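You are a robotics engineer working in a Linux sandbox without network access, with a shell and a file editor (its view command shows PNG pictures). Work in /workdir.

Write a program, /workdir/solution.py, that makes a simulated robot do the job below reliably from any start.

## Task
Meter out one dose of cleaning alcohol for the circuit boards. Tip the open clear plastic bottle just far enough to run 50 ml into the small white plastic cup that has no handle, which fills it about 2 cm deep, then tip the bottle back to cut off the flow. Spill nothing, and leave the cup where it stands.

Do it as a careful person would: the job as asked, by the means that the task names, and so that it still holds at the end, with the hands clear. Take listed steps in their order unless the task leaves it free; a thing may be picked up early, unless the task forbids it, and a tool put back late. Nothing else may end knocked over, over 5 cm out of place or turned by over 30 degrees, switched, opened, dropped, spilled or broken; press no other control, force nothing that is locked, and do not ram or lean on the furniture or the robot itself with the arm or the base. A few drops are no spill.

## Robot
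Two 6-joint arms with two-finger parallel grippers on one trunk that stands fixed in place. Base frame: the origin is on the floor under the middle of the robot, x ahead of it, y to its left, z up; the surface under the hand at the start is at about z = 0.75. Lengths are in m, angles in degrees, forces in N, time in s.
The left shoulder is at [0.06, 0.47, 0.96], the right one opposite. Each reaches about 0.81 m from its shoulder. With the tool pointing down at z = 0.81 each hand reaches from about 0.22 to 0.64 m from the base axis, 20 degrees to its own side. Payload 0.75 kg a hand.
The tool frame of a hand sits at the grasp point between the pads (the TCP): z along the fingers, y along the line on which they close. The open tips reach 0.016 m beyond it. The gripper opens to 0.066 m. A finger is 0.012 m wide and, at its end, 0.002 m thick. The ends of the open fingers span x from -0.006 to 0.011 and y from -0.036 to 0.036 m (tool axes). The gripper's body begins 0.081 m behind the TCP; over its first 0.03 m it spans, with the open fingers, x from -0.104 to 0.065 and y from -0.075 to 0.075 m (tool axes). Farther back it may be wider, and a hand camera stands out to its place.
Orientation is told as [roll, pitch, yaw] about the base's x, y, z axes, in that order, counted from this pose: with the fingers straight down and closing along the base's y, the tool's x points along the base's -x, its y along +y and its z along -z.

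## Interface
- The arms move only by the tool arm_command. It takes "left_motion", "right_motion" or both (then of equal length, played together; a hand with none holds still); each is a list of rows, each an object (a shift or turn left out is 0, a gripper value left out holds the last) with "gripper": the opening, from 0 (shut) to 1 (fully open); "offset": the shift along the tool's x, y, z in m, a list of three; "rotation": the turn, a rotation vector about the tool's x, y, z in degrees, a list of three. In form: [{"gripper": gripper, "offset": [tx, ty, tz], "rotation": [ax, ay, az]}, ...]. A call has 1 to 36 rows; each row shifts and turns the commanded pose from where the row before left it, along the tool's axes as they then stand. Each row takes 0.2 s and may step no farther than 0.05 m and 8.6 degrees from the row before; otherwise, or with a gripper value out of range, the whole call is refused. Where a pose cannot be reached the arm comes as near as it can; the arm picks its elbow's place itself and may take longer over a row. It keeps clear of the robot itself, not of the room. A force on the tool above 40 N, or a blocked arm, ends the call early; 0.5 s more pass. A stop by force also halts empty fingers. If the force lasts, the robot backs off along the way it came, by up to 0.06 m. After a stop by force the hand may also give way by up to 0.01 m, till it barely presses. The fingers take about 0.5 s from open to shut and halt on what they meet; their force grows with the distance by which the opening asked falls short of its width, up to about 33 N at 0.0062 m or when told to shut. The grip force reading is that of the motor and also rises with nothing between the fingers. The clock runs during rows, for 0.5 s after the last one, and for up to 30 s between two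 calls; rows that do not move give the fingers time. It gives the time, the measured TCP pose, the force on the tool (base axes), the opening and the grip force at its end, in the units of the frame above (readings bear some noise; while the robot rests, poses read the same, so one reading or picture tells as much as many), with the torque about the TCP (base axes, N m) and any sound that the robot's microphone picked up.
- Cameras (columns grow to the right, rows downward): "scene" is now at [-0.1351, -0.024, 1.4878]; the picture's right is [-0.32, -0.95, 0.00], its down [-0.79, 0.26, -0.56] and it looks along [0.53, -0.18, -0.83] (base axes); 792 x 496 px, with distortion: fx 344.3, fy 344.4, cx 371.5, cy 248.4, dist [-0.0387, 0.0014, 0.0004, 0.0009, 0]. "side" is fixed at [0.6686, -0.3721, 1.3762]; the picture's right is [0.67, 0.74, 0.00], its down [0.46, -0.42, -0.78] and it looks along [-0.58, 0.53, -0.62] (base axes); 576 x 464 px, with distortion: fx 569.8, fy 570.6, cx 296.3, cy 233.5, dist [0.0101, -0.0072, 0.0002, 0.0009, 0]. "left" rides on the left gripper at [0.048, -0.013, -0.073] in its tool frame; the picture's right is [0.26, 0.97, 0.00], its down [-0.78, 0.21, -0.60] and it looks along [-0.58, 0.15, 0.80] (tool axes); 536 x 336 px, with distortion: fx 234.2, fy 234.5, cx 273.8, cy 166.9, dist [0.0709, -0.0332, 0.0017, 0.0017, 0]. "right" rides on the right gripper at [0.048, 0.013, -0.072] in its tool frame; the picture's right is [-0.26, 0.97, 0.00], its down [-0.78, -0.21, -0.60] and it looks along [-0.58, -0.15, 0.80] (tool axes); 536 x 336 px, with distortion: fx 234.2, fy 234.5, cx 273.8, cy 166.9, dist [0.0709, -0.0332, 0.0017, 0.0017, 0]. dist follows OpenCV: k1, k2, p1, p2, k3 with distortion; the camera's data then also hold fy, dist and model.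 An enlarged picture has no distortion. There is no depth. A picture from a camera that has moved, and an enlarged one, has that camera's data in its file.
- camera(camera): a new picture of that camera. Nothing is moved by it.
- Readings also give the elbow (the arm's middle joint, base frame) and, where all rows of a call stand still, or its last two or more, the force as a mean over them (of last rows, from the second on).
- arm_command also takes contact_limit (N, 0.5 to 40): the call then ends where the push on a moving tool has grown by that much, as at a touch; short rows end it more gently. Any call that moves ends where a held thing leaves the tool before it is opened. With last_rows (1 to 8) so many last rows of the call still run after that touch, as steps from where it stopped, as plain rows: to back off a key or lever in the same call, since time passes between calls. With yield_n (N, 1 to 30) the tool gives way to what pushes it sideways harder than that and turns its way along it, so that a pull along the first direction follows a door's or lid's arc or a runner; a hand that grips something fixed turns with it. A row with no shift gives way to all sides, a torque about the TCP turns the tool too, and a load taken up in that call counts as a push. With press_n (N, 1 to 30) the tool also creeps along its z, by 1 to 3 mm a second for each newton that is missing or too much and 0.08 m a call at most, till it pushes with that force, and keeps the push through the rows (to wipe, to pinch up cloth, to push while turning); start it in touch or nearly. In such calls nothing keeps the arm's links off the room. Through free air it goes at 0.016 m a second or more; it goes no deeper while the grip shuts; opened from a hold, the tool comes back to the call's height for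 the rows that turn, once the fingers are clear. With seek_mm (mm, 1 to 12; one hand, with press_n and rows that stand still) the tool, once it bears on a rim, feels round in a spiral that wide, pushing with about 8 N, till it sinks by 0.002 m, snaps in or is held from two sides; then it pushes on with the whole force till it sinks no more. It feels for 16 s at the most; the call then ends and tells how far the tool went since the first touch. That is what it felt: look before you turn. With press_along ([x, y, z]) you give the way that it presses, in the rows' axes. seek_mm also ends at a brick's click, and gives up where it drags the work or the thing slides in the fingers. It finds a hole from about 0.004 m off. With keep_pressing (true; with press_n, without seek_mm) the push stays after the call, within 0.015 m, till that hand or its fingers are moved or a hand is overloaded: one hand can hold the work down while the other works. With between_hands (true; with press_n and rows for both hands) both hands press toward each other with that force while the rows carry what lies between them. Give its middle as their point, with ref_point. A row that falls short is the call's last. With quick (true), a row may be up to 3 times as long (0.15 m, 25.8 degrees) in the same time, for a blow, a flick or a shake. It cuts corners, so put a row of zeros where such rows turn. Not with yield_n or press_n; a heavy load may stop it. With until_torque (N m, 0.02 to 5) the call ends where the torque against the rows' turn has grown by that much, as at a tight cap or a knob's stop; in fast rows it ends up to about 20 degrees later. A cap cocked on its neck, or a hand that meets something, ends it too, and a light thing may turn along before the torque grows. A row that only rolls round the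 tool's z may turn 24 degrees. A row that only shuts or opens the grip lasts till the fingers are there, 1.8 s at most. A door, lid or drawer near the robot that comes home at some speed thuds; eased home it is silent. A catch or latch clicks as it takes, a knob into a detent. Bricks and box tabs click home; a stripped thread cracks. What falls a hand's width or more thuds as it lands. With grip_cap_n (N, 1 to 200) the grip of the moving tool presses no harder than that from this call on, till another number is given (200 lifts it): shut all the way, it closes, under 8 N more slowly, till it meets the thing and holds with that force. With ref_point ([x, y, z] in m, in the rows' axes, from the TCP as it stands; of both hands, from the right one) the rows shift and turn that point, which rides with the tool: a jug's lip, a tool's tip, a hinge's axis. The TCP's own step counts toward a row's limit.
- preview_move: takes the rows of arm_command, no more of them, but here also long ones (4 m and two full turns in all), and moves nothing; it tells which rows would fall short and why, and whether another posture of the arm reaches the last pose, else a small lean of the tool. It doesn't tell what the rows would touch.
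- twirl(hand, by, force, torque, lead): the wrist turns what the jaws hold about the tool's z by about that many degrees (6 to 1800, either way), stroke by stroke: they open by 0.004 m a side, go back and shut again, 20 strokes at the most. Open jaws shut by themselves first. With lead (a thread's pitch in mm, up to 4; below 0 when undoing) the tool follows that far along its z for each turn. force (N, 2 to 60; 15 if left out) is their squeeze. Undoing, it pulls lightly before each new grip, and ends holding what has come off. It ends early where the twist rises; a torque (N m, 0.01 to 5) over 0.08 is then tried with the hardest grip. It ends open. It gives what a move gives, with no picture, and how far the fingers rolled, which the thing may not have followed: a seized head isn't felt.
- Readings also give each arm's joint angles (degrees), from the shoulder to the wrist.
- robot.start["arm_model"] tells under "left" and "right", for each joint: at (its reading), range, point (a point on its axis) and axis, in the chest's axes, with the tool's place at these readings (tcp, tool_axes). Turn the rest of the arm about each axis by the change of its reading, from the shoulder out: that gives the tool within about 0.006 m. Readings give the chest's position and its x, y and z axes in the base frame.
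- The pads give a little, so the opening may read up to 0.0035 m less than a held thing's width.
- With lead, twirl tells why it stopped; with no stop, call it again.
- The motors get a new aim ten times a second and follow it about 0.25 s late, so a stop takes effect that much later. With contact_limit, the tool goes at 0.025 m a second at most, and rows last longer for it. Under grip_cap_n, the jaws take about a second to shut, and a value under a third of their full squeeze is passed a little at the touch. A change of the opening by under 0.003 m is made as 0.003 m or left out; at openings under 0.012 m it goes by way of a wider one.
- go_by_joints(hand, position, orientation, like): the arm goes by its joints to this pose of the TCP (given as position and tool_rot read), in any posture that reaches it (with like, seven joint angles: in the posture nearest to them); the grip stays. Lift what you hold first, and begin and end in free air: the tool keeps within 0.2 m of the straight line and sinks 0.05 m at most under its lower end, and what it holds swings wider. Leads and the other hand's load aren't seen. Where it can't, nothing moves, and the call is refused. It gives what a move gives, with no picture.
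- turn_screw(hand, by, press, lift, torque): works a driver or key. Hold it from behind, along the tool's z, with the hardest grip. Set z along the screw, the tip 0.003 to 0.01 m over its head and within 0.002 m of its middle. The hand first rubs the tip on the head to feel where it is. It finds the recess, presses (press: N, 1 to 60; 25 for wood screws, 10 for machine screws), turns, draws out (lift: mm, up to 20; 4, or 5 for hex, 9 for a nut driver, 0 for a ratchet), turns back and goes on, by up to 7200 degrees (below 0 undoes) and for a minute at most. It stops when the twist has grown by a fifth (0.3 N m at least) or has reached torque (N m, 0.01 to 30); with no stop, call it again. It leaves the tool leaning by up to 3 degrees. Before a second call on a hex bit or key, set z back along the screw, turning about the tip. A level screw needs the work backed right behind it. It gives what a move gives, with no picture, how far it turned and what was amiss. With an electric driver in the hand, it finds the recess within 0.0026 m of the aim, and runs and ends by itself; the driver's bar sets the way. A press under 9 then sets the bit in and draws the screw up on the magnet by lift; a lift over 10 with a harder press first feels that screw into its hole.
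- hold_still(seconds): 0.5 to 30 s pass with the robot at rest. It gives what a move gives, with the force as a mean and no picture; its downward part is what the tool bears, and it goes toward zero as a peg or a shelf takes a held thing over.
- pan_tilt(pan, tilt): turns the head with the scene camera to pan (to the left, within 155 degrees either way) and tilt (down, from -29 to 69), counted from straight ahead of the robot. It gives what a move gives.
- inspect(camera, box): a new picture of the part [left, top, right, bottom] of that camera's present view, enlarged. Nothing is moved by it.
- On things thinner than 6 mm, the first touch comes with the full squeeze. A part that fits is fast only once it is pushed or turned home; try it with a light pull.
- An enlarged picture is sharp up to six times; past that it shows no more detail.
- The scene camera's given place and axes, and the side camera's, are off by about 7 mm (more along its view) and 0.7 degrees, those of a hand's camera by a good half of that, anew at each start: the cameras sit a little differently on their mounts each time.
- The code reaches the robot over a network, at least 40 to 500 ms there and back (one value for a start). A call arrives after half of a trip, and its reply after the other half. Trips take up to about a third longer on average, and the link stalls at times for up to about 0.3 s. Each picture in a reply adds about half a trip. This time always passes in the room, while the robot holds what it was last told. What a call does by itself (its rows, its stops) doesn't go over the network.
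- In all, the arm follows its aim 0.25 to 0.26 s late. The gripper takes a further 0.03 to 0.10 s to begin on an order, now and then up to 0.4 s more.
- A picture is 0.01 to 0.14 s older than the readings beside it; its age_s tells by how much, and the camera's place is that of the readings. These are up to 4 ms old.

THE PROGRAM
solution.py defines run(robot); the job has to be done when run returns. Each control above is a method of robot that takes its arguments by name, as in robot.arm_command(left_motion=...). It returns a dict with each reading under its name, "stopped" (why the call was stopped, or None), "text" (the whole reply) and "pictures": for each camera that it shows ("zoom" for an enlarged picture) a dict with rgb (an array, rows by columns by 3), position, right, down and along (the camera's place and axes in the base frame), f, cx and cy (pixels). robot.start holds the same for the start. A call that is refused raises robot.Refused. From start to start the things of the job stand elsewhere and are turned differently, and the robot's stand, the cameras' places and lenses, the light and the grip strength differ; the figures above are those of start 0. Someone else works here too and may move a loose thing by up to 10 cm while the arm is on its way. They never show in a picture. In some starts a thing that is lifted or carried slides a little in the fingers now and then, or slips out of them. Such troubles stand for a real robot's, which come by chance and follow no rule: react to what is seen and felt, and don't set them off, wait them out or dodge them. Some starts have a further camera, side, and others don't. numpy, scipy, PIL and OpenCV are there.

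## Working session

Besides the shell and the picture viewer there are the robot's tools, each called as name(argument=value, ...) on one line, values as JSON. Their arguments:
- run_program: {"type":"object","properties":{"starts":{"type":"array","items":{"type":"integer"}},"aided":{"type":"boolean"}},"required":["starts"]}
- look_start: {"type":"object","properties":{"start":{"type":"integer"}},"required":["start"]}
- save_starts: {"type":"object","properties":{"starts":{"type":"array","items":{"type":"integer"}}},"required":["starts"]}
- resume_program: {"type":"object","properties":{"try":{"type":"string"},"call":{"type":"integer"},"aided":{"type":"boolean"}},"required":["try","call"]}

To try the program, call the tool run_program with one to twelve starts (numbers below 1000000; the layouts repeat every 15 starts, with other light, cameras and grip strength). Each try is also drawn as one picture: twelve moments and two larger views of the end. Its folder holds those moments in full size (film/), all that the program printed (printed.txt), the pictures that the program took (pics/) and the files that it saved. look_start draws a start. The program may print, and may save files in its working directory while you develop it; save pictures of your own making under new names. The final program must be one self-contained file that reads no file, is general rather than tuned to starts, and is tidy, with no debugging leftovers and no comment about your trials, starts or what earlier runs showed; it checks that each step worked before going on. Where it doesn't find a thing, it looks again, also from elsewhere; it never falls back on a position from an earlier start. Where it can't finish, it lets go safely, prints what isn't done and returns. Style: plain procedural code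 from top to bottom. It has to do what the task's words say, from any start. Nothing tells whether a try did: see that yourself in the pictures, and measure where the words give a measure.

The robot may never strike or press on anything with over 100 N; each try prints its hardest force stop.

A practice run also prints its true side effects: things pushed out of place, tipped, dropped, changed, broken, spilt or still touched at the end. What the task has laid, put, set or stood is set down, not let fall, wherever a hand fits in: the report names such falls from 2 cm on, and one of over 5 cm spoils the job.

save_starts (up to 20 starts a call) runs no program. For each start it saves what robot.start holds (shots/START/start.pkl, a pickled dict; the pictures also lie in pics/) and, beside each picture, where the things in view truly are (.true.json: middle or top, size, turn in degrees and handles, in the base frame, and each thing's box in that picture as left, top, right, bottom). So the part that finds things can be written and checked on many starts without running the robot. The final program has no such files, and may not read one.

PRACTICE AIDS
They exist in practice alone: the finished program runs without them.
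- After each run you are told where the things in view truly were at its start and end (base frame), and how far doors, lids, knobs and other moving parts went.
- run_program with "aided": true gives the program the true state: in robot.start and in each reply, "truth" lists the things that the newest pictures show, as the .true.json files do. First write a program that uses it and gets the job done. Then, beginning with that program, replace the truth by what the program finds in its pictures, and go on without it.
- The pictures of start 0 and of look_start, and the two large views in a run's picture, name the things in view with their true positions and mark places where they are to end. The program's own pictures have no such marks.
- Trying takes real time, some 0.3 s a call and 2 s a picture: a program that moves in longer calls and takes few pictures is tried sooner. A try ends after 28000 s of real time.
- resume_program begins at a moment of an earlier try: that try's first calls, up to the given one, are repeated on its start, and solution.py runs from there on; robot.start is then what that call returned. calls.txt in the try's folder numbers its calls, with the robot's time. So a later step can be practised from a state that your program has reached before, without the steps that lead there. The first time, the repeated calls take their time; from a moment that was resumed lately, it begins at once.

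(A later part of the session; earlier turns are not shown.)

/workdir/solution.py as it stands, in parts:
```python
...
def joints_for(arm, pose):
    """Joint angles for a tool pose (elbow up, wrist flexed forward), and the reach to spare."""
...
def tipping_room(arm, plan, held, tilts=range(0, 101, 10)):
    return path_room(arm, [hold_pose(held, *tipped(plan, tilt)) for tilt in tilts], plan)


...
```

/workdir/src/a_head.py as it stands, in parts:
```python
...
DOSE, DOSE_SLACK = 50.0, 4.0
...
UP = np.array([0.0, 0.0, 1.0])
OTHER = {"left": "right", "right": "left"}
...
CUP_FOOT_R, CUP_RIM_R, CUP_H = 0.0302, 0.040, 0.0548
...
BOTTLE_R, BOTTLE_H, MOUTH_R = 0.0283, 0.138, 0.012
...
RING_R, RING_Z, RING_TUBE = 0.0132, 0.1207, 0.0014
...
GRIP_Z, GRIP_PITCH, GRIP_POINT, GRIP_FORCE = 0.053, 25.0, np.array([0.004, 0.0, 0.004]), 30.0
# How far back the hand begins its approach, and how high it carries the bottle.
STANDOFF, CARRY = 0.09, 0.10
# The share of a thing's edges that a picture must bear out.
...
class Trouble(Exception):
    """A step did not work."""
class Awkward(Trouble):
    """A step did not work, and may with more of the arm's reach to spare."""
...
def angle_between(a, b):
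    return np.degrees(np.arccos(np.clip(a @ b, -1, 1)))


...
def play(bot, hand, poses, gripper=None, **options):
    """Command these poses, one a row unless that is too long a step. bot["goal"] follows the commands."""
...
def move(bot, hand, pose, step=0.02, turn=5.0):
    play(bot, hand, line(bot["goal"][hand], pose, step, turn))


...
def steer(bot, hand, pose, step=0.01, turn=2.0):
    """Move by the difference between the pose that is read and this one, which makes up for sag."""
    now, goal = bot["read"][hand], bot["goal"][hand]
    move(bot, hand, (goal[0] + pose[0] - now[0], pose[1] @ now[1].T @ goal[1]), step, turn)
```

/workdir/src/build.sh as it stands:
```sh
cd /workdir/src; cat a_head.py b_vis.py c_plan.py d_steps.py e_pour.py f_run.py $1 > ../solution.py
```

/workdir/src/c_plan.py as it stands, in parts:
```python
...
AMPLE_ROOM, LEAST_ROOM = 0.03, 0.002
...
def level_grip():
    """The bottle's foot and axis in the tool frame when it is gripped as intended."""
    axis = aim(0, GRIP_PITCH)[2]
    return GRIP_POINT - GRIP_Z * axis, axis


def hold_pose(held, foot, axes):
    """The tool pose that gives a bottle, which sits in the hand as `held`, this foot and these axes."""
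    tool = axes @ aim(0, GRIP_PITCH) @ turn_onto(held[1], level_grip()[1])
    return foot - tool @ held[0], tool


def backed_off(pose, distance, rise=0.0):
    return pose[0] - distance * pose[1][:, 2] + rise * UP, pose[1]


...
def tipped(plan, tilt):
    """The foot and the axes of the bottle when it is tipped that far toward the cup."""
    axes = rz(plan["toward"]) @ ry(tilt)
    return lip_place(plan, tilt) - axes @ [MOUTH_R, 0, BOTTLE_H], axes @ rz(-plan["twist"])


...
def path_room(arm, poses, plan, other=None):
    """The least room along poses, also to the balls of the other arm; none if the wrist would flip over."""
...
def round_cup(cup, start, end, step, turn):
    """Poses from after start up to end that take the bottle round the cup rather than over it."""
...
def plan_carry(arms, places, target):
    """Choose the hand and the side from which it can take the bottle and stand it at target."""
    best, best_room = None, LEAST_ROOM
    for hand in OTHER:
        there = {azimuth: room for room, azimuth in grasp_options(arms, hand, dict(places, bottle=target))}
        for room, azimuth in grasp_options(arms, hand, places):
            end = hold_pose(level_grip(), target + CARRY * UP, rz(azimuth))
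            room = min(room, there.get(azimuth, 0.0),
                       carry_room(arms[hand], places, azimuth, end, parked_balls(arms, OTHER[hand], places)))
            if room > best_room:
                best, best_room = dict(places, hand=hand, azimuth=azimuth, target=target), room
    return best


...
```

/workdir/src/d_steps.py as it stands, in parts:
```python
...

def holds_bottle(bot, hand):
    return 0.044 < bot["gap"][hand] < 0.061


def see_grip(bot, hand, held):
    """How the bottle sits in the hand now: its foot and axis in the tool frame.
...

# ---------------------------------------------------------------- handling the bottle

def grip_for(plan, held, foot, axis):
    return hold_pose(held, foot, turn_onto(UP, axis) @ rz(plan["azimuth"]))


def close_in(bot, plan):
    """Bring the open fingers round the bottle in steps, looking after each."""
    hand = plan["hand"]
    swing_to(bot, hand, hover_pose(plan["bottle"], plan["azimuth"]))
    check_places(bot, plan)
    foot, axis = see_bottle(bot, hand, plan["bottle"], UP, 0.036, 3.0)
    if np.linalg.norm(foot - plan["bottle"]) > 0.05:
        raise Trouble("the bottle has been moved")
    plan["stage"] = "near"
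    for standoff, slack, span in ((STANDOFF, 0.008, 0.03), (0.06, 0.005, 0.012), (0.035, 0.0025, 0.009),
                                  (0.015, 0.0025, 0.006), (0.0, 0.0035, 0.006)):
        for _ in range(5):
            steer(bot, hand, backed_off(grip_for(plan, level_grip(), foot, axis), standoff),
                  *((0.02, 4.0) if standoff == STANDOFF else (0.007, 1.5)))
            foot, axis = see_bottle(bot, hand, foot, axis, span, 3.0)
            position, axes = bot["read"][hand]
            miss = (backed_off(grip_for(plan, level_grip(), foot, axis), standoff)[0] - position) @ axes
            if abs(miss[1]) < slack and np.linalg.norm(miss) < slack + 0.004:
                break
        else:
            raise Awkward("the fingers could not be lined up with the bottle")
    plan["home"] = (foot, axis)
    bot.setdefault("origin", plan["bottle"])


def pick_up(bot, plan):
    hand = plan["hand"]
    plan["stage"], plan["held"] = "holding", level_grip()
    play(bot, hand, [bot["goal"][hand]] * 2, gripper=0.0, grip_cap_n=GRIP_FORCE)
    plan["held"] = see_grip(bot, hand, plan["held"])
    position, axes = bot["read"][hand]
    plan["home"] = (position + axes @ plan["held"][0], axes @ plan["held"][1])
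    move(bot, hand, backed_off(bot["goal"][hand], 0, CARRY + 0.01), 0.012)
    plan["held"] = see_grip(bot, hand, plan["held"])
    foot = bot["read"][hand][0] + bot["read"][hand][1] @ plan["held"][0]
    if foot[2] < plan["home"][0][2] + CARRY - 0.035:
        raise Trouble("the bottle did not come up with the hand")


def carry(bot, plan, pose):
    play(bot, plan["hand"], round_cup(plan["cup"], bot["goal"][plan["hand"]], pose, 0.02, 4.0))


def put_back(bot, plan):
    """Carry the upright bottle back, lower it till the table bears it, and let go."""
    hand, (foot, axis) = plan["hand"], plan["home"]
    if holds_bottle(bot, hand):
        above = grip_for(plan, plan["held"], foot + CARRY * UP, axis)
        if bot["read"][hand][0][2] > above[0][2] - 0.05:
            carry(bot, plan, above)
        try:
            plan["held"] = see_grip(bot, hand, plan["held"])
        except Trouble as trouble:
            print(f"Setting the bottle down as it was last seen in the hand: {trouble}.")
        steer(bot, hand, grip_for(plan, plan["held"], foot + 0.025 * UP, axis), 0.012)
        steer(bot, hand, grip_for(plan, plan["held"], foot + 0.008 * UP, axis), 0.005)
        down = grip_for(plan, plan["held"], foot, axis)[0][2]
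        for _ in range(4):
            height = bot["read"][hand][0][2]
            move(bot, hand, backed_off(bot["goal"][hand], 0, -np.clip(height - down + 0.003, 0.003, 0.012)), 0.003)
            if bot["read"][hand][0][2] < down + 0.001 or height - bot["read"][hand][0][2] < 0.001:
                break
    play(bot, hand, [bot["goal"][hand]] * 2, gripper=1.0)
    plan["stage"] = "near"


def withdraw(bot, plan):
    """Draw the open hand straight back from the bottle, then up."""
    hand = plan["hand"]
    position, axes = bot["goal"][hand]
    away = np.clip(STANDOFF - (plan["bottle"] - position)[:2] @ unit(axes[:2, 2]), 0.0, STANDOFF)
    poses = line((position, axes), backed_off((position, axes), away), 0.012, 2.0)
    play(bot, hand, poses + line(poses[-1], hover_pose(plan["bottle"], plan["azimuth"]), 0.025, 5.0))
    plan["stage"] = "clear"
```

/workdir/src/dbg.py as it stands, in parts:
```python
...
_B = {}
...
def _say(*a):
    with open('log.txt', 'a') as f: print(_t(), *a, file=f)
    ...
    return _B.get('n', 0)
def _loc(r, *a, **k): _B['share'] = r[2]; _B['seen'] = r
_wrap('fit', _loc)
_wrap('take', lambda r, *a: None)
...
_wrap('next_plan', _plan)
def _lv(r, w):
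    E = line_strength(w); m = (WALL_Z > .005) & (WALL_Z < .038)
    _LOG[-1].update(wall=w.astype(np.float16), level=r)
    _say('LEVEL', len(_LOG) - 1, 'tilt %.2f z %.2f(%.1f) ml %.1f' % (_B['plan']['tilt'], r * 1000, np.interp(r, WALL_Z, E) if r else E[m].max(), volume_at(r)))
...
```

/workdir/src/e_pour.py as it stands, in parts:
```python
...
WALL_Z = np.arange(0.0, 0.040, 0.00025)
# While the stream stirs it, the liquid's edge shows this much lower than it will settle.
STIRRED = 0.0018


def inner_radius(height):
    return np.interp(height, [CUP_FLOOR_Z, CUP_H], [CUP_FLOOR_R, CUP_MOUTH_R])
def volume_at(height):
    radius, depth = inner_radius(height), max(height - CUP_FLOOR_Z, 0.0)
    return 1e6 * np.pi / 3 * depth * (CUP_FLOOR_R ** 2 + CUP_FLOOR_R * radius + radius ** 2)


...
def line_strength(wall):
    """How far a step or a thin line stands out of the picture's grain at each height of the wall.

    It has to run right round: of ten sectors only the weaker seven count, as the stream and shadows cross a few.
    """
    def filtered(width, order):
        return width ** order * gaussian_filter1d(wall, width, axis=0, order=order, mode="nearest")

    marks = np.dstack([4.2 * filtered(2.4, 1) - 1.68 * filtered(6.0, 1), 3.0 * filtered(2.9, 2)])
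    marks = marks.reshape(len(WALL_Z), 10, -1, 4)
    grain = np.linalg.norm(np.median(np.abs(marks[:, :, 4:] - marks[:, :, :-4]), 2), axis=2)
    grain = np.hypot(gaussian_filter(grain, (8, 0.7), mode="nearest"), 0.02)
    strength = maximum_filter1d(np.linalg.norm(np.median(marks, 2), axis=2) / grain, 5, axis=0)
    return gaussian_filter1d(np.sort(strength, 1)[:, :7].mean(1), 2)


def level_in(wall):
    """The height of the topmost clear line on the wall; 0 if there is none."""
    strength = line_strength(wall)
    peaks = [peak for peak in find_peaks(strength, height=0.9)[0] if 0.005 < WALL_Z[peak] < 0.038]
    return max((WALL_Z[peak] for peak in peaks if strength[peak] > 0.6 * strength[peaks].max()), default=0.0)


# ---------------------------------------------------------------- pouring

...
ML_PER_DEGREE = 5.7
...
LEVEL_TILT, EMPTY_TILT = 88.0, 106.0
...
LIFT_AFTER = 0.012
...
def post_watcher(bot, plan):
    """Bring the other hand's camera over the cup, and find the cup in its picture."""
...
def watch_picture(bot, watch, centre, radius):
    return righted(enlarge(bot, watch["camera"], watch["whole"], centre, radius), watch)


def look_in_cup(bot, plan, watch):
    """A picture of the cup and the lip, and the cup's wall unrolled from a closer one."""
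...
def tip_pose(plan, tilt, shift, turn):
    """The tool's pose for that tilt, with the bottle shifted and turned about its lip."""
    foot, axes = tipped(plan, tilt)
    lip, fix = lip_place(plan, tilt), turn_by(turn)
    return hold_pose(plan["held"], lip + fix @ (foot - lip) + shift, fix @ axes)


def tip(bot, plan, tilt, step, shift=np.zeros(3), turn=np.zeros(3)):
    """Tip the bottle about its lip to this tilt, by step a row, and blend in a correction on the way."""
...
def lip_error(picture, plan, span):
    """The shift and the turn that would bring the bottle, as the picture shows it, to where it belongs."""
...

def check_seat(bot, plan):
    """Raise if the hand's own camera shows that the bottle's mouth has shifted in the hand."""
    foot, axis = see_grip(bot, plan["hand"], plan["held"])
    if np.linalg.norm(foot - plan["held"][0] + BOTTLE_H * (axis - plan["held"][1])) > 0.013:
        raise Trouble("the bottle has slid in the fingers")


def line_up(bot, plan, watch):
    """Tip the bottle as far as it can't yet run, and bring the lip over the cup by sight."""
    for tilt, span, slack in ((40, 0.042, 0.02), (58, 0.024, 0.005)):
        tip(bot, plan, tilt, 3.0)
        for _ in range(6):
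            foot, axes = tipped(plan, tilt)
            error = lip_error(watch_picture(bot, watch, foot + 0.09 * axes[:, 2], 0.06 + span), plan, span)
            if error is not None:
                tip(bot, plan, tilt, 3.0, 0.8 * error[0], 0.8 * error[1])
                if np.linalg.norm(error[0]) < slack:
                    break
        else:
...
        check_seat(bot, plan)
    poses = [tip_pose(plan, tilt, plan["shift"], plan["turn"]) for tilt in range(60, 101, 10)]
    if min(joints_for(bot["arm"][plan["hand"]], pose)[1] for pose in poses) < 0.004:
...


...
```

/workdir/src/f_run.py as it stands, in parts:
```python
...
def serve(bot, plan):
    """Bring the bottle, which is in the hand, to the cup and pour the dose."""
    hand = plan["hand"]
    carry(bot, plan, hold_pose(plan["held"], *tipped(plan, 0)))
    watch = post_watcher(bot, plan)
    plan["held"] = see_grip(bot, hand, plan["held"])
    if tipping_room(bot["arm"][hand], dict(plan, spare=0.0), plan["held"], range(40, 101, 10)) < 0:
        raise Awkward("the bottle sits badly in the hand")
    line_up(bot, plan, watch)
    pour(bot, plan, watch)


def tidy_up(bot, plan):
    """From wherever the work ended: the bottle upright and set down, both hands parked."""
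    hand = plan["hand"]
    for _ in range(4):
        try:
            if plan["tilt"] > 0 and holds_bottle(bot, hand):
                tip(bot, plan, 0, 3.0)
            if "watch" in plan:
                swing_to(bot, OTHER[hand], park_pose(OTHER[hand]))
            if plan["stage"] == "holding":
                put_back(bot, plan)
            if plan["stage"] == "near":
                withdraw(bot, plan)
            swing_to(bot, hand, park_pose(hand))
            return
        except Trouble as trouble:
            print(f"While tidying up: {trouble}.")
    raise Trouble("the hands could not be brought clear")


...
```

```bash
cd /workdir/src; python - <<'E'
s=open('a_head.py').read()
s=s.replace('''# How far back the hand begins its approach, and how high it carries the bottle.
STANDOFF, CARRY = 0.09, 0.10''','''# How far back the hand begins its approach, and how high it carries the bottle:
# so high that the fingers can't snag the neck of a bottle that has slipped to the table.
STANDOFF, CARRY = 0.09, 0.125''')
open('a_head.py','w').write(s)

s=open('c_plan.py').read()
s=s.replace('''    best, best_room = None, LEAST_ROOM
    for hand in OTHER:
        there''','''    if np.linalg.norm(target - places["cup"]) < CUP_RIM_R + BOTTLE_R + 0.02:
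        return None
    best, best_room = None, LEAST_ROOM
    for hand in OTHER:
        there''')
open('c_plan.py','w').write(s)

s=open('d_steps.py').read()
s=s.replace('''def holds_bottle(bot, hand):
    return 0.044 <''','''def holds_bottle(bot, hand):
    """Whether the fingers are as far apart as the bottle's body is wide."""
    return 0.048 <''')
s=s.replace('''

# ---------------------------------------------------------------- handling the bottle
''','''

def check_seat(bot, plan):
    """Note how the bottle sits in the hand now, and tell how far its mouth has shifted there since the last look."""
    (old_foot, old_axis), (foot, axis) = plan["held"], see_grip(bot, plan["hand"], plan["held"])
    plan["held"] = (foot, axis)
    if np.linalg.norm(foot + GRIP_Z * axis - GRIP_POINT) > 0.018 or angle_between(axis, level_grip()[1]) > 20:
        raise Trouble("the bottle has slid in the fingers")
    return np.linalg.norm(foot - old_foot + BOTTLE_H * (axis - old_axis))


# ---------------------------------------------------------------- handling the bottle
''')
a=s.index('def pick_up'); b=s.index('def withdraw')
s=s[:a]+'''def pick_up(bot, plan):
    hand = plan["hand"]
    plan["stage"], plan["held"] = "holding", level_grip()
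    play(bot, hand, [bot["goal"][hand]] * 2, gripper=0.0, grip_cap_n=GRIP_FORCE)
    check_seat(bot, plan)
    position, axes = bot["read"][hand]
    plan["home"] = (position + axes @ plan["held"][0], axes @ plan["held"][1])
    move(bot, hand, backed_off(bot["goal"][hand], 0, CARRY + 0.01), 0.012)
    check_seat(bot, plan)
    if bot["read"][hand][0][2] < position[2] + CARRY - 0.035:
        raise Awkward("the hand did not come up")


def carry(bot, plan, pose):
    play(bot, plan["hand"], round_cup(plan["cup"], bot["goal"][plan["hand"]], pose, 0.015, 4.0))


def put_back(bot, plan):
    """Carry the upright bottle back, lower it till the table bears it, and let go."""
    hand, (foot, axis) = plan["hand"], plan["home"]
    above = grip_for(plan, plan["held"], foot + CARRY * UP, axis)
    if np.linalg.norm((above[0] - bot["read"][hand][0])[:2]) > 0.03:
        carry(bot, plan, above)
    for height, step in ((0.065, 0.012), (0.025, 0.008), (0.008, 0.005)):
        steer(bot, hand, grip_for(plan, plan["held"], foot + height * UP, axis), step)
        try:
            plan["held"] = see_grip(bot, hand, plan["held"])
        except Trouble as trouble:
            print(f"Setting the bottle down by feel: {trouble}.")
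            break
    down = grip_for(plan, plan["held"], foot, axis)[0][2]
    for _ in range(12):
        if not holds_bottle(bot, hand):
            raise Trouble("the bottle is not in the hand")
        height = bot["read"][hand][0][2]
        move(bot, hand, backed_off(bot["goal"][hand], 0, -np.clip(height - down + 0.003, 0.003, 0.012)), 0.003)
        if bot["read"][hand][0][2] < down + 0.001 or height - bot["read"][hand][0][2] < 0.001:
            break
    play(bot, hand, [bot["goal"][hand]] * 2, gripper=1.0)
    plan["stage"] = "near"


def let_go(bot, plan):
    """Open a hand that has no hold on the bottle's body. A bottle that hangs by its neck is lowered first."""
    hand = plan["hand"]
    height = bot["read"][hand][0][2] - plan["home"][0][2]
    if bot["gap"][hand] > 0.015 and height > BOTTLE_H:
        move(bot, hand, backed_off(bot["goal"][hand], 0, BOTTLE_H - height), 0.006)
    play(bot, hand, [bot["goal"][hand]] * 2, gripper=1.0)
    plan["stage"] = "near"
    if height > RING_Z:
        move(bot, hand, backed_off(bot["goal"][hand], 0, 0.08))
        plan["stage"] = "clear"


'''+s[b:]
open('d_steps.py','w').write(s)

s=open('e_pour.py').read()
s=s.replace("4.2 * filtered(2.4, 1) - 1.68 * filtered(6.0, 1), 3.0 * filtered(2.9, 2)","4.2 * filtered(1.7, 1) - 1.68 * filtered(4.25, 1), 3.0 * filtered(2.0, 2)").replace('mode="nearest"), 0.02)','mode="nearest"), 0.04)')
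a=s.index('def level_in'); b=s.index('# ---------------------------------------------------------------- pouring')
s=s[:a]+'''def level_in(wall, least):
    """The height of the topmost line on the wall that has the least strength or more; 0 if there is none."""
    strength = line_strength(wall)
    peaks = [peak for peak in find_peaks(strength, height=least)[0] if 0.005 < WALL_Z[peak] < 0.038]
    return max((WALL_Z[peak] for peak in peaks if strength[peak] > 0.6 * strength[peaks].max()), default=0.0)


'''+s[b:]
a=s.index('def check_seat')
s=s[:a]+'''def check_reach(bot, plan):
    poses = [tip_pose(plan, tilt, plan["shift"], plan["turn"]) for tilt in range(60, 101, 10)]
    if path_room(bot["arm"][plan["hand"]], poses, dict(plan, spare=0.004)) < 0:
        raise Awkward("the arm can't tip the bottle far enough from this side")


def line_up(bot, plan, watch):
    """Tip the bottle as far as it can't yet run, and bring the lip over the cup by sight."""
    for tilt, span, slack in ((40, 0.042, 0.02), (58, 0.024, 0.005)):
        tip(bot, plan, tilt, 3.0)
        foot, axes = tipped(plan, tilt)
        for _ in range(7):
            if check_seat(bot, plan) > 0.003:
                tip(bot, plan, tilt, 3.0)
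            error = lip_error(watch_picture(bot, watch, foot + 0.09 * axes[:, 2], 0.06 + span), plan, span)
            if error is not None:
                tip(bot, plan, tilt, 3.0, 0.8 * error[0], 0.8 * error[1])
                if np.linalg.norm(error[0]) < slack:
                    break
        else:
            raise Awkward("the lip could not be lined up over the cup")
    check_reach(bot, plan)


def let_run(bot, plan, watch, rest):
    """Tip on bit by bit, the slower the fuller the cup, till the dose is in or the bottle shifts in the hand.

    As long as the level isn't seen to rise from rest, the bottle goes only a little farther than it has been.
    """
    limit = max(bot["cut"], LEVEL_TILT) + min((DOSE - bot["poured"]) / ML_PER_DEGREE, 5.0)
    running, level = False, 0.0
    while plan["tilt"] < (EMPTY_TILT if running else min(limit, EMPTY_TILT)):
        picture, wall = look_in_cup(bot, plan, watch)
        before, level = level, level_in(wall, bot["least line"])
        bot["risen"] = max(bot["risen"], min(before, level))
        if level > rest + 0.001:
            running, bot["poured"] = True, max(bot["poured"], volume_at(level + STIRRED))
        if bot["poured"] > DOSE - 1.0:
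            return
        error = lip_error(picture, plan, 0.009)
        miss = 0.0 if error is None else np.linalg.norm(error[0])
        if (error is None or miss > 0.008) and check_seat(bot, plan) > 0.004:
            return
        if running or plan["tilt"] > max(bot["cut"], LEVEL_TILT - 6) - 4:
            step, most = np.clip((DOSE - bot["poured"]) / 25, 0.25, 1.0), 0.003
        else:
            step, most = 2.0, 0.006
        tip(bot, plan, plan["tilt"] + step, 1.0, error[0] * min(0.6, most / miss) if miss > 0.005 else np.zeros(3))
        bot["poured"] += running * step * ML_PER_DEGREE / 2
    bot["robot"].hold_still(seconds=1.0)


def level_at_rest(bot, plan, watch):
    """The level as it is seen now. A line lower than the liquid was twice seen to stand is not its edge."""
    level = level_in(np.mean([look_in_cup(bot, plan, watch)[1] for _ in range(2)], 0), bot["least line"])
    return level if level > bot["risen"] - 0.0015 else bot["risen"] + STIRRED


def pour(bot, plan, watch):
    """Let the dose run, tip back, and read the level at rest; top up if it falls short."""
    if "least line" in bot:
        rest = level_at_rest(bot, plan, watch)
    else:
        # The cup is still dry, so the liquid's edge has to outdo whatever shows on its wall now.
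        shadows = maximum_filter1d(line_strength(look_in_cup(bot, plan, watch)[1]), 9)
        rest, bot["least line"] = 0.0, np.maximum(1.5 * shadows, CLEAR_LINE)
    for burst in range(8):
        bot["poured"] = volume_at(rest)
        if bot["poured"] >= DOSE - DOSE_SLACK:
            return
        if burst > 0:
            check_reach(bot, plan)
            tip(bot, plan, plan["tilt"] + 6, 2.0, -LIFT_AFTER * UP)
        let_run(bot, plan, watch, rest)
        bot["cut"] = plan["tilt"]
        tip(bot, plan, plan["tilt"] - 15, 5.0, LIFT_AFTER * UP)
        bot["robot"].hold_still(seconds=1.5)
        rest = level_at_rest(bot, plan, watch)
    raise Trouble("the dose did not come together")
'''
s=s.replace('''STIRRED = 0.0018
''','''STIRRED = 0.0018
# The strength from which a line on the wall counts.
CLEAR_LINE = 0.8
''')
open('e_pour.py','w').write(s)

s=open('f_run.py').read()
a=s.index('    hand = plan["hand"]\n    carry'); b=s.index('    line_up(')
s=s[:a]+'''    carry(bot, plan, hold_pose(plan["held"], *tipped(plan, 0)))
    check_seat(bot, plan)
    watch = post_watcher(bot, plan)
    check_reach(bot, plan)
'''+s[b:]
s=s.replace('''    for _ in range(4):
        try:
            if plan["tilt"] > 0 and holds_bottle(bot, hand):''','''    for _ in range(5):
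        try:
            if plan["tilt"] > 0:''')
s=s.replace('''            if plan["stage"] == "holding":
                put_back(bot, plan)
''','''            if plan["stage"] == "holding":
                play(bot, hand, [bot["goal"][hand]])
                if holds_bottle(bot, hand):
                    put_back(bot, plan)
                else:
                    let_go(bot, plan)
''')
open('f_run.py','w').write(s)
s=open('dbg.py').read()
s=s.replace("def _lv(r, w):","def _lv(r, w, least):")
s=s.replace("def _loc(r, *a, **k): _B['share'] = r[2]; _B['seen'] = r","def _loc(r, *a, **k): _B['share'] = r[2]; _B['seen'] = r\n_wrap('let_go', lambda r, bot, plan: _say('let_go', plan['stage']))")
open('dbg.py','w').write(s)
E
sh build.sh dbg.py; cd ../dev; python p4.py; cat > w4.py <<'E'
exec(open("w3.py").read().split("def ls")[0])
print([(n,level_in(c,0.8)*1000) for n,a,b,c in D])
E
python w4.py | sed 's/np.float64//g'
```

```text
0 right 20 105 60 ready [ 0.375 -0.016] carry 0.090 cupdist 0.097 pour 0.020 grasp 0.026 watch 0.028  1.7s
1 left -90 -45 30 ready [0.308 0.141] carry 0.237 cupdist 0.072 pour 0.035 grasp 0.026 watch 0.026  1.9s
2 left -70 -90 30 ready [0.285 0.216] carry 0.369 cupdist 0.043 pour 0.035 grasp 0.022 watch 0.024  1.7s
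3 left -80 -30 30 ready [0.365 0.183] carry 0.224 cupdist 0.085 pour 0.035 grasp 0.026 watch 0.024  1.2s
4 left -70 -30 30 ready [0.353 0.206] carry 0.170 cupdist 0.080 pour 0.035 grasp 0.015 watch 0.024  1.2s
5 right 60 135 30 ready [ 0.381 -0.12 ] carry 0.166 cupdist 0.097 pour 0.033 grasp 0.026 watch 0.024  1.5s
6 left -110 -75 30 ready [0.258 0.212] carry 0.414 cupdist 0.029 pour 0.035 grasp 0.006 watch 0.024  1.1s
7 right 10 -30 -60 ready [0.376 0.163] carry 0.322 cupdist 0.062 pour 0.007 grasp 0.026 watch 0.028  0.4s
8 left -90 -75 30 ready [0.274 0.251] carry 0.366 cupdist 0.015 pour 0.035 grasp 0.023 watch 0.024  1.2s
9 right 70 150 30 ready [0.362 0.062] carry 0.107 cupdist 0.097 pour 0.028 grasp 0.024 watch 0.025  2.0s
10 None
11 right 70 120 30 ready [ 0.456 -0.057] carry 0.054 cupdist 0.097 pour 0.033 grasp 0.025 watch 0.020  1.7s
12 left -70 -45 30 ready [0.377 0.241] carry 0.263 cupdist 0.051 pour 0.035 grasp 0.026 watch 0.024  1.2s
13 right 60 135 30 ready [ 0.376 -0.063] carry 0.183 cupdist 0.097 pour 0.035 grasp 0.026 watch 0.025  1.3s
14 left -90 -15 45 ready [0.365 0.132] carry 0.283 cupdist 0.097 pour 0.027 grasp 0.026 watch 0.026  1.3s
[('_start0', (22.0)), ('start13', (21.750000000000004)), ('_start5', (21.25)), ('start30', (23.0)), ('start32', (21.750000000000004)), ('start34', (21.25)), ('start36', (21.25)), ('start38', (21.750000000000004)), ('start39', (21.5)), ('start41', (22.0))]
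```

```bash
cd /workdir/src; python - <<'E'
s=open('e_pour.py').read()
a=s.index('def check_reach'); b=s.index('def line_up')
s=s[:a]+'''def check_reach(bot, plan):
    """Raise unless the arm has the room to tip the bottle all the way as it sits in the hand now."""
    arm, tilts = bot["arm"][plan["hand"]], range(60, 101, 10)
    spare = min(joints_for(arm, tip_pose(plan, tilt, plan["shift"], plan["turn"]))[1] for tilt in tilts)
    if spare < 0.004 or tipping_room(arm, dict(plan, spare=0.0), plan["held"], tilts) < 0:
        raise Awkward("the arm can't tip the bottle far enough from this side")


'''+s[b:]
open('e_pour.py','w').write(s)
E
sh build.sh dbg.py; python -m pyflakes ../solution.py 2>&1 | head
```

```text
python3.13: No module named pyflakes
```

run_program(starts=[33,32,42,44], aided=true)

```text
start 33: the program ran to its end; ended at 205 s after 155 calls; force stops 0; side effects: none; picture: runs/018_start33/film.png
truly, at the start (base frame, m): alcohol bottle middle [0.361, -0.04, 0.819], turned -159.0 degrees; weighing cup middle [0.449, 0.135, 0.778], turned 59.0 degrees; lid middle [0.4, -0.25, 0.758], turned -90.0 degrees; second charger bay spring contact middle [0.535, -0.108, 0.772], slid to -0.0 (shut 0.0, open 0.002); first charger bay spring contact middle [0.54, -0.056, 0.772], slid to -0.0 (shut 0.0, open 0.002); cell charger middle [0.575, -0.085, 0.764], turned -95.0 degrees; tester bay spring contact middle [0.542, 0.044, 0.772], slid to -0.0 (shut 0.0, open 0.002); charger switch middle [0.61, -0.122, 0.774], turned to -0.0 degrees (shut 0.0, open 40.0); steel dish middle [0.582, -0.22, 0.766], turned -90.0 degrees; test button middle [0.577, 0.011, 0.769], slid to -0.0 (shut 0.0, open 0.003); cell tester middle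 [0.582, 0.032, 0.764], turned -81.0 degrees; circuit board middle [0.555, -0.345, 0.762], turned -86.0 degrees; rechargeable cell middle [0.567, 0.123, 0.761], turned -106.0 degrees; rechargeable cell middle [0.575, 0.177, 0.761], turned -104.0 degrees; rechargeable cell middle [0.574, 0.147, 0.761], turned -100.0 degrees; cell tray middle [0.576, 0.162, 0.755], turned -101.0 degrees
truly, at the end (base frame, m): alcohol bottle middle [0.361, -0.044, 0.819], turned -156.0 degrees; weighing cup middle [0.449, 0.135, 0.778], turned 59.0 degrees; lid middle [0.4, -0.25, 0.758], turned -90.0 degrees; wide clear box lid middle [0.375, 0.681, 0.928], turned -89.0 degrees; pliers middle [0.55, 0.325, 0.758], turned -76.0 degrees; keypad double zero key middle [0.544, 0.452, 0.77], slid to -0.0 (shut 0.0, open 0.003); circuit board middle [0.555, -0.345, 0.762], turned -86.0 degrees; keypad dot key middle [0.544, 0.471, 0.77], slid to -0.0 (shut 0.0, open 0.003); keypad ok key middle [0.563, 0.453, 0.77], slid to -0.0 (shut 0.0, open 0.003); keypad zero key middle [0.543, 0.5, 0.77], slid to -0.0 (shut 0.0, open 0.003); keypad three key middle [0.563, 0.472, 0.77], slid to -0.0 (shut 0.0, open 0.003); keypad two key middle [0.563, 0.491, 0.77], slid to -0.0 (shut 0.0, open 0.003); wide clear box middle [0.374, 0.681, 0.85], turned -89.0 degrees; keypad equals key middle [0.582, 0.453, 0.77], slid to -0.0 (shut 0.0, open 0.003); forward arrow key middle [0.543, 0.533, 0.77], slid to -0.0 (shut 0.0, open 0.003); keypad one key middle [0.562, 0.51, 0.77], slid to -0.0 (shut 0.0, open 0.003)
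truly, parts that move: second charger bay spring contact slides from 0 (shut) to 2 (open) mm: -0 at the start, -0 to -0 on the way, -0 at the end; first charger bay spring contact slides from 0 (shut) to 2 (open) mm: -0 at the start, -0 to -0 on the way, -0 at the end; tester bay spring contact slides from 0 (shut) to 2 (open) mm: -0 at the start, -0 to -0 on the way, -0 at the end; charger switch turns from 0 (shut) to 40 (open) degrees: -0 at the start, -0 to -0 on the way, -0 at the end; test button slides from 0 (shut) to 3 (open) mm: -0 at the start, -0 to -0 on the way, -0 at the end; keypad double zero key slides from 0 (shut) to 3 (open) mm: -0 at the start, -0 to -0 on the way, -0 at the end; keypad dot key slides from 0 (shut) to 3 (open) mm: -0 at the start, -0 to -0 on the way, -0 at the end; keypad ok key slides from 0 (shut) to 3 (open) mm: -0 at the start, -0 to -0 on the way, -0 at the end
Done: the cup holds about 47 ml, and the bottle stands in its place.

start 32: the program ran to its end; ended at 274 s after 222 calls; force stops 0; side effects: none; picture: runs/018_start32/film.png
truly, at the start (base frame, m): alcohol bottle middle [0.447, -0.116, 0.819], turned 52.0 degrees; weighing cup middle [0.285, 0.119, 0.778], turned 157.0 degrees; lid middle [0.4, -0.2, 0.758], turned -90.0 degrees; rechargeable cell middle [0.567, 0.173, 0.761], turned -106.0 degrees; steel dish middle [0.582, -0.17, 0.766], turned -90.0 degrees; rechargeable cell middle [0.574, 0.197, 0.761], turned -100.0 degrees; test button middle [0.577, 0.061, 0.769], slid to -0.0 (shut 0.0, open 0.003); rechargeable cell middle [0.575, 0.226, 0.761], turned -104.0 degrees; cell charger middle [0.575, -0.035, 0.764], turned -95.0 degrees; cell tester middle [0.582, 0.082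, 0.764], turned -81.0 degrees; cell tray middle [0.576, 0.211, 0.755], turned -101.0 degrees; circuit board middle [0.555, -0.295, 0.762], turned -86.0 degrees; charger switch middle [0.61, -0.072, 0.774], turned to -0.0 degrees (shut 0.0, open 40.0); rechargeable cell middle [0.587, 0.249, 0.761], turned -97.0 degrees; pliers middle [0.55, 0.375, 0.758], turned -76.0 degrees; circuit board middle [0.665, -0.275, 0.762], turned -103.0 degrees
truly, at the end (base frame, m): alcohol bottle middle [0.445, -0.13, 0.819], turned 56.0 degrees; weighing cup middle [0.285, 0.119, 0.778], turned 157.0 degrees; lid middle [0.4, -0.2, 0.758], turned -90.0 degrees; pliers middle [0.55, 0.375, 0.758], turned -76.0 degrees; circuit board middle [0.555, -0.295, 0.762], turned -86.0 degrees; wide clear box lid middle [0.375, 0.731, 0.928], turned -89.0 degrees; keypad double zero key middle [0.544, 0.502, 0.77], slid to -0.0 (shut 0.0, open 0.003); keypad dot key middle [0.544, 0.521, 0.77], slid to -0.0 (shut 0.0, open 0.003); keypad ok key middle [0.563, 0.503, 0.77], slid to -0.0 (shut 0.0, open 0.003); keypad three key middle [0.563, 0.522, 0.77], slid to -0.0 (shut 0.0, open 0.003); brass wool pot middle [0.545, -0.56, 0.768], turned -90.0 degrees; rechargeable cell middle [0.575, 0.226, 0.761], turned -104.0 degrees; rechargeable cell middle [0.587, 0.249, 0.761], turned -97.0 degrees; keypad equals key middle [0.582, 0.503, 0.77], slid to -0.0 (shut 0.0, open 0.003); keypad two key middle [0.563, 0.541, 0.77], slid to -0.0 (shut 0.0, open 0.003); keypad six key middle [0.582, 0.522, 0.77], slid to -0.0 (shut 0.0, open 0.003)
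truly, parts that move: test button slides from 0 (shut) to 3 (open) mm: -0 at the start, -0 to -0 on the way, -0 at the end; charger switch turns from 0 (shut) to 40 (open) degrees: -0 at the start, -0 to -0 on the way, -0 at the end; keypad double zero key slides from 0 (shut) to 3 (open) mm: -0 at the start, -0 to -0 on the way, -0 at the end; keypad dot key slides from 0 (shut) to 3 (open) mm: -0 at the start, -0 to -0 on the way, -0 at the end; keypad ok key slides from 0 (shut) to 3 (open) mm: -0 at the start, -0 to -0 on the way, -0 at the end; keypad three key slides from 0 (shut) to 3 (open) mm: -0 at the start, -0 to -0 on the way, -0 at the end; keypad zero key slides from 0 (shut) to 3 (open) mm: -0 at the start, -0 to -0 on the way, -0 at the end; keypad equals key slides from 0 (shut) to 3 (open) mm: -0 at the start, -0 to -0 on the way, -0 at the end
Starting over: the left arm was stopped (stopped in row 11 (left hand): the held thing left the tool; the commanded pose is now the measured one).
Starting over: the bottle has slid in the fingers.
Done: the cup holds about 49 ml, and the bottle stands in its place.

start 42: the program ran to its end; ended at 177 s after 159 calls; force stops 0; side effects: none; picture: runs/018_start42/film.png
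truly, at the start (base frame, m): alcohol bottle middle [0.438, -0.015, 0.819], turned 4.0 degrees; weighing cup middle [0.446, 0.172, 0.778], turned -93.0 degrees; lid middle [0.4, -0.2, 0.758], turned -90.0 degrees; cell charger middle [0.575, -0.035, 0.764], turned -95.0 degrees; rechargeable cell middle [0.567, 0.173, 0.761], turned -106.0 degrees; steel dish middle [0.582, -0.17, 0.766], turned -90.0 degrees; rechargeable cell middle [0.574, 0.197, 0.761], turned -100.0 degrees; charger switch middle [0.61, -0.072, 0.774], turned to -0.0 degrees (shut 0.0, open 40.0); rechargeable cell middle [0.575, 0.227, 0.761], turned -104.0 degrees; cell tray middle [0.576, 0.212, 0.755], turned -101.0 degrees; rechargeable cell middle [0.587, 0.25, 0.761], turned -97.0 degrees; test button middle [0.577, 0.061, 0.769], slid to -0.0 (shut 0.0, open 0.003); pliers middle [0.55, 0.375, 0.758], turned -76.0 degrees; cell tester middle [0.582, 0.082, 0.764], turned -81.0 degrees; circuit board middle [0.555, -0.295, 0.762], turned -86.0 degrees; mug middle [0.66, 0.35, 0.797], turned -50.0 degrees
truly, at the end (base frame, m): alcohol bottle middle [0.44, -0.015, 0.819], turned 7.0 degrees; weighing cup middle [0.446, 0.172, 0.778], turned -93.0 degrees; lid middle [0.4, -0.2, 0.758], turned -90.0 degrees; pliers middle [0.55, 0.375, 0.758], turned -76.0 degrees; wide clear box lid middle [0.375, 0.731, 0.928], turned -89.0 degrees; circuit board middle [0.555, -0.295, 0.762], turned -86.0 degrees; keypad double zero key middle [0.544, 0.502, 0.77], slid to -0.0 (shut 0.0, open 0.003); keypad dot key middle [0.544, 0.521, 0.77], slid to -0.0 (shut 0.0, open 0.003); keypad ok key middle [0.563, 0.503, 0.77], slid to -0.0 (shut 0.0, open 0.003); keypad three key middle [0.563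, 0.522, 0.77], slid to -0.0 (shut 0.0, open 0.003); keypad zero key middle [0.543, 0.55, 0.77], slid to -0.0 (shut 0.0, open 0.003); rechargeable cell middle [0.575, 0.227, 0.761], turned -104.0 degrees; rechargeable cell middle [0.587, 0.25, 0.761], turned -97.0 degrees; keypad equals key middle [0.582, 0.503, 0.77], slid to -0.0 (shut 0.0, open 0.003); brass wool pot middle [0.545, -0.56, 0.768], turned -90.0 degrees; keypad two key middle [0.563, 0.541, 0.77], slid to -0.0 (shut 0.0, open 0.003)
truly, parts that move: charger switch turns from 0 (shut) to 40 (open) degrees: -0 at the start, -0 to -0 on the way, -0 at the end; test button slides from 0 (shut) to 3 (open) mm: -0 at the start, -0 to -0 on the way, -0 at the end; keypad double zero key slides from 0 (shut) to 3 (open) mm: -0 at the start, -0 to -0 on the way, -0 at the end; keypad dot key slides from 0 (shut) to 3 (open) mm: -0 at the start, -0 to -0 on the way, -0 at the end; keypad ok key slides from 0 (shut) to 3 (open) mm: -0 at the start, -0 to -0 on the way, -0 at the end; keypad three key slides from 0 (shut) to 3 (open) mm: -0 at the start, -0 to -0 on the way, -0 at the end; keypad zero key slides from 0 (shut) to 3 (open) mm: -0 at the start, -0 to -0 on the way, -0 at the end; keypad equals key slides from 0 (shut) to 3 (open) mm: -0 at the start, -0 to -0 on the way, -0 at the end
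Done: the cup holds about 48 ml, and the bottle stands in its place.

start 44: the program ran to its end; ended at 132 s after 152 calls; force stops 0; side effects: none; picture: runs/018_start44/film.png
truly, at the start (base frame, m): alcohol bottle middle [0.293, -0.142, 0.819], turned 32.0 degrees; weighing cup middle [0.459, 0.107, 0.778], turned 42.0 degrees; tester bay spring contact middle [0.542, -0.006, 0.772], slid to -0.0 (shut 0.0, open 0.002); rechargeable cell middle [0.567, 0.073, 0.761], turned -106.0 degrees; rechargeable cell middle [0.574, 0.097, 0.761], turned -100.0 degrees; rechargeable cell middle [0.575, 0.127, 0.761], turned -104.0 degrees; cell tray middle [0.576, 0.112, 0.755], turned -101.0 degrees; rechargeable cell middle [0.587, 0.15, 0.761], turned -97.0 degrees; lid middle [0.4, -0.3, 0.758], turned -90.0 degrees; pliers middle [0.55, 0.275, 0.758], turned -76.0 degrees; test button middle [0.577, -0.039, 0.769], slid to -0.0 (shut 0.0, open 0.003); cell tester middle [0.582, -0.018, 0.764], turned -81.0 degrees; mug middle [0.66, 0.25, 0.797], turned -50.0 degrees; cell charger middle [0.575, -0.135, 0.764], turned -95.0 degrees; charger switch middle [0.61, -0.172, 0.774], turned to -0.0 degrees (shut 0.0, open 40.0); keypad double zero key middle [0.544, 0.402, 0.77], slid to -0.0 (shut 0.0, open 0.003)
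truly, at the end (base frame, m): alcohol bottle middle [0.294, -0.144, 0.819], turned 32.0 degrees; weighing cup middle [0.459, 0.107, 0.778], turned 42.0 degrees; wide clear box lid middle [0.375, 0.631, 0.928], turned -89.0 degrees; lid middle [0.4, -0.3, 0.758], turned -90.0 degrees; wide clear box middle [0.374, 0.631, 0.85], turned -89.0 degrees; keypad double zero key middle [0.544, 0.402, 0.77], slid to -0.0 (shut 0.0, open 0.003); keypad dot key middle [0.544, 0.421, 0.77], slid to -0.0 (shut 0.0, open 0.003); keypad zero key middle [0.543, 0.45, 0.77], slid to -0.0 (shut 0.0, open 0.003); keypad ok key middle [0.563, 0.403, 0.77], slid to -0.0 (shut 0.0, open 0.003); circuit board middle [0.555, -0.395, 0.762], turned -86.0 degrees; pliers middle [0.55, 0.275, 0.758], turned -76.0 degrees; keypad three key middle [0.563, 0.422, 0.77], slid to -0.0 (shut 0.0, open 0.003); forward arrow key middle [0.543, 0.483, 0.77], slid to -0.0 (shut 0.0, open 0.003); keypad two key middle [0.563, 0.441, 0.77], slid to -0.0 (shut 0.0, open 0.003); keypad one key middle [0.562, 0.46, 0.77], slid to -0.0 (shut 0.0, open 0.003); down arrow key middle [0.543, 0.502, 0.77], slid to -0.0 (shut 0.0, open 0.003)
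truly, parts that move: tester bay spring contact slides from 0 (shut) to 2 (open) mm: -0 at the start, -0 to -0 on the way, -0 at the end; test button slides from 0 (shut) to 3 (open) mm: -0 at the start, -0 to -0 on the way, -0 at the end; charger switch turns from 0 (shut) to 40 (open) degrees: -0 at the start, -0 to -0 on the way, -0 at the end; keypad double zero key slides from 0 (shut) to 3 (open) mm: -0 at the start, -0 to -0 on the way, -0 at the end; keypad dot key slides from 0 (shut) to 3 (open) mm: -0 at the start, -0 to -0 on the way, -0 at the end; keypad zero key slides from 0 (shut) to 3 (open) mm: -0 at the start, -0 to -0 on the way, -0 at the end; keypad ok key slides from 0 (shut) to 3 (open) mm: -0 at the start, -0 to -0 on the way, -0 at the end; keypad three key slides from 0 (shut) to 3 (open) mm: -0 at the start, -0 to -0 on the way, -0 at the end
Done: the cup holds about 53 ml, and the bottle stands in its place.
```

```bash
cd /workdir; ls; ls src dev; wc -l src/*.py; cat src/build.sh
```

```text
dev
pics
runs
shots
solution.py
src
start0
dev:
c1.py
c2.py
e1.py
e2.py
e3.py
env.py
h1.py
h2.py
h3.py
kin.py
lg.py
lv.sh
lv1.py
lv2.py
lv3.py
lv4.py
lv5.py
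lv6.py
mk.py
mont.py
mot.py
p1.py
p2.py
p3.py
p4.py
pp.py
strips.pkl
t1.py
t2.py
t3.py
t4.py
u1.py
util.py
v1.py
v2.py
vis.py
w1.py
w2.py
w3.py
w4.py

src:
a_head.py
b_vis.py
build.sh
c_plan.py
d_steps.py
dbg.py
e_pour.py
f_run.py
x_grip.py
y_empty.py
  195 src/a_head.py
  261 src/b_vis.py
  242 src/c_plan.py
  198 src/d_steps.py
   69 src/dbg.py
  211 src/e_pour.py
   87 src/f_run.py
   15 src/x_grip.py
   33 src/y_empty.py
 1311 total
cd /workdir/src; cat a_head.py b_vis.py c_plan.py d_steps.py e_pour.py f_run.py $1 > ../solution.py
```

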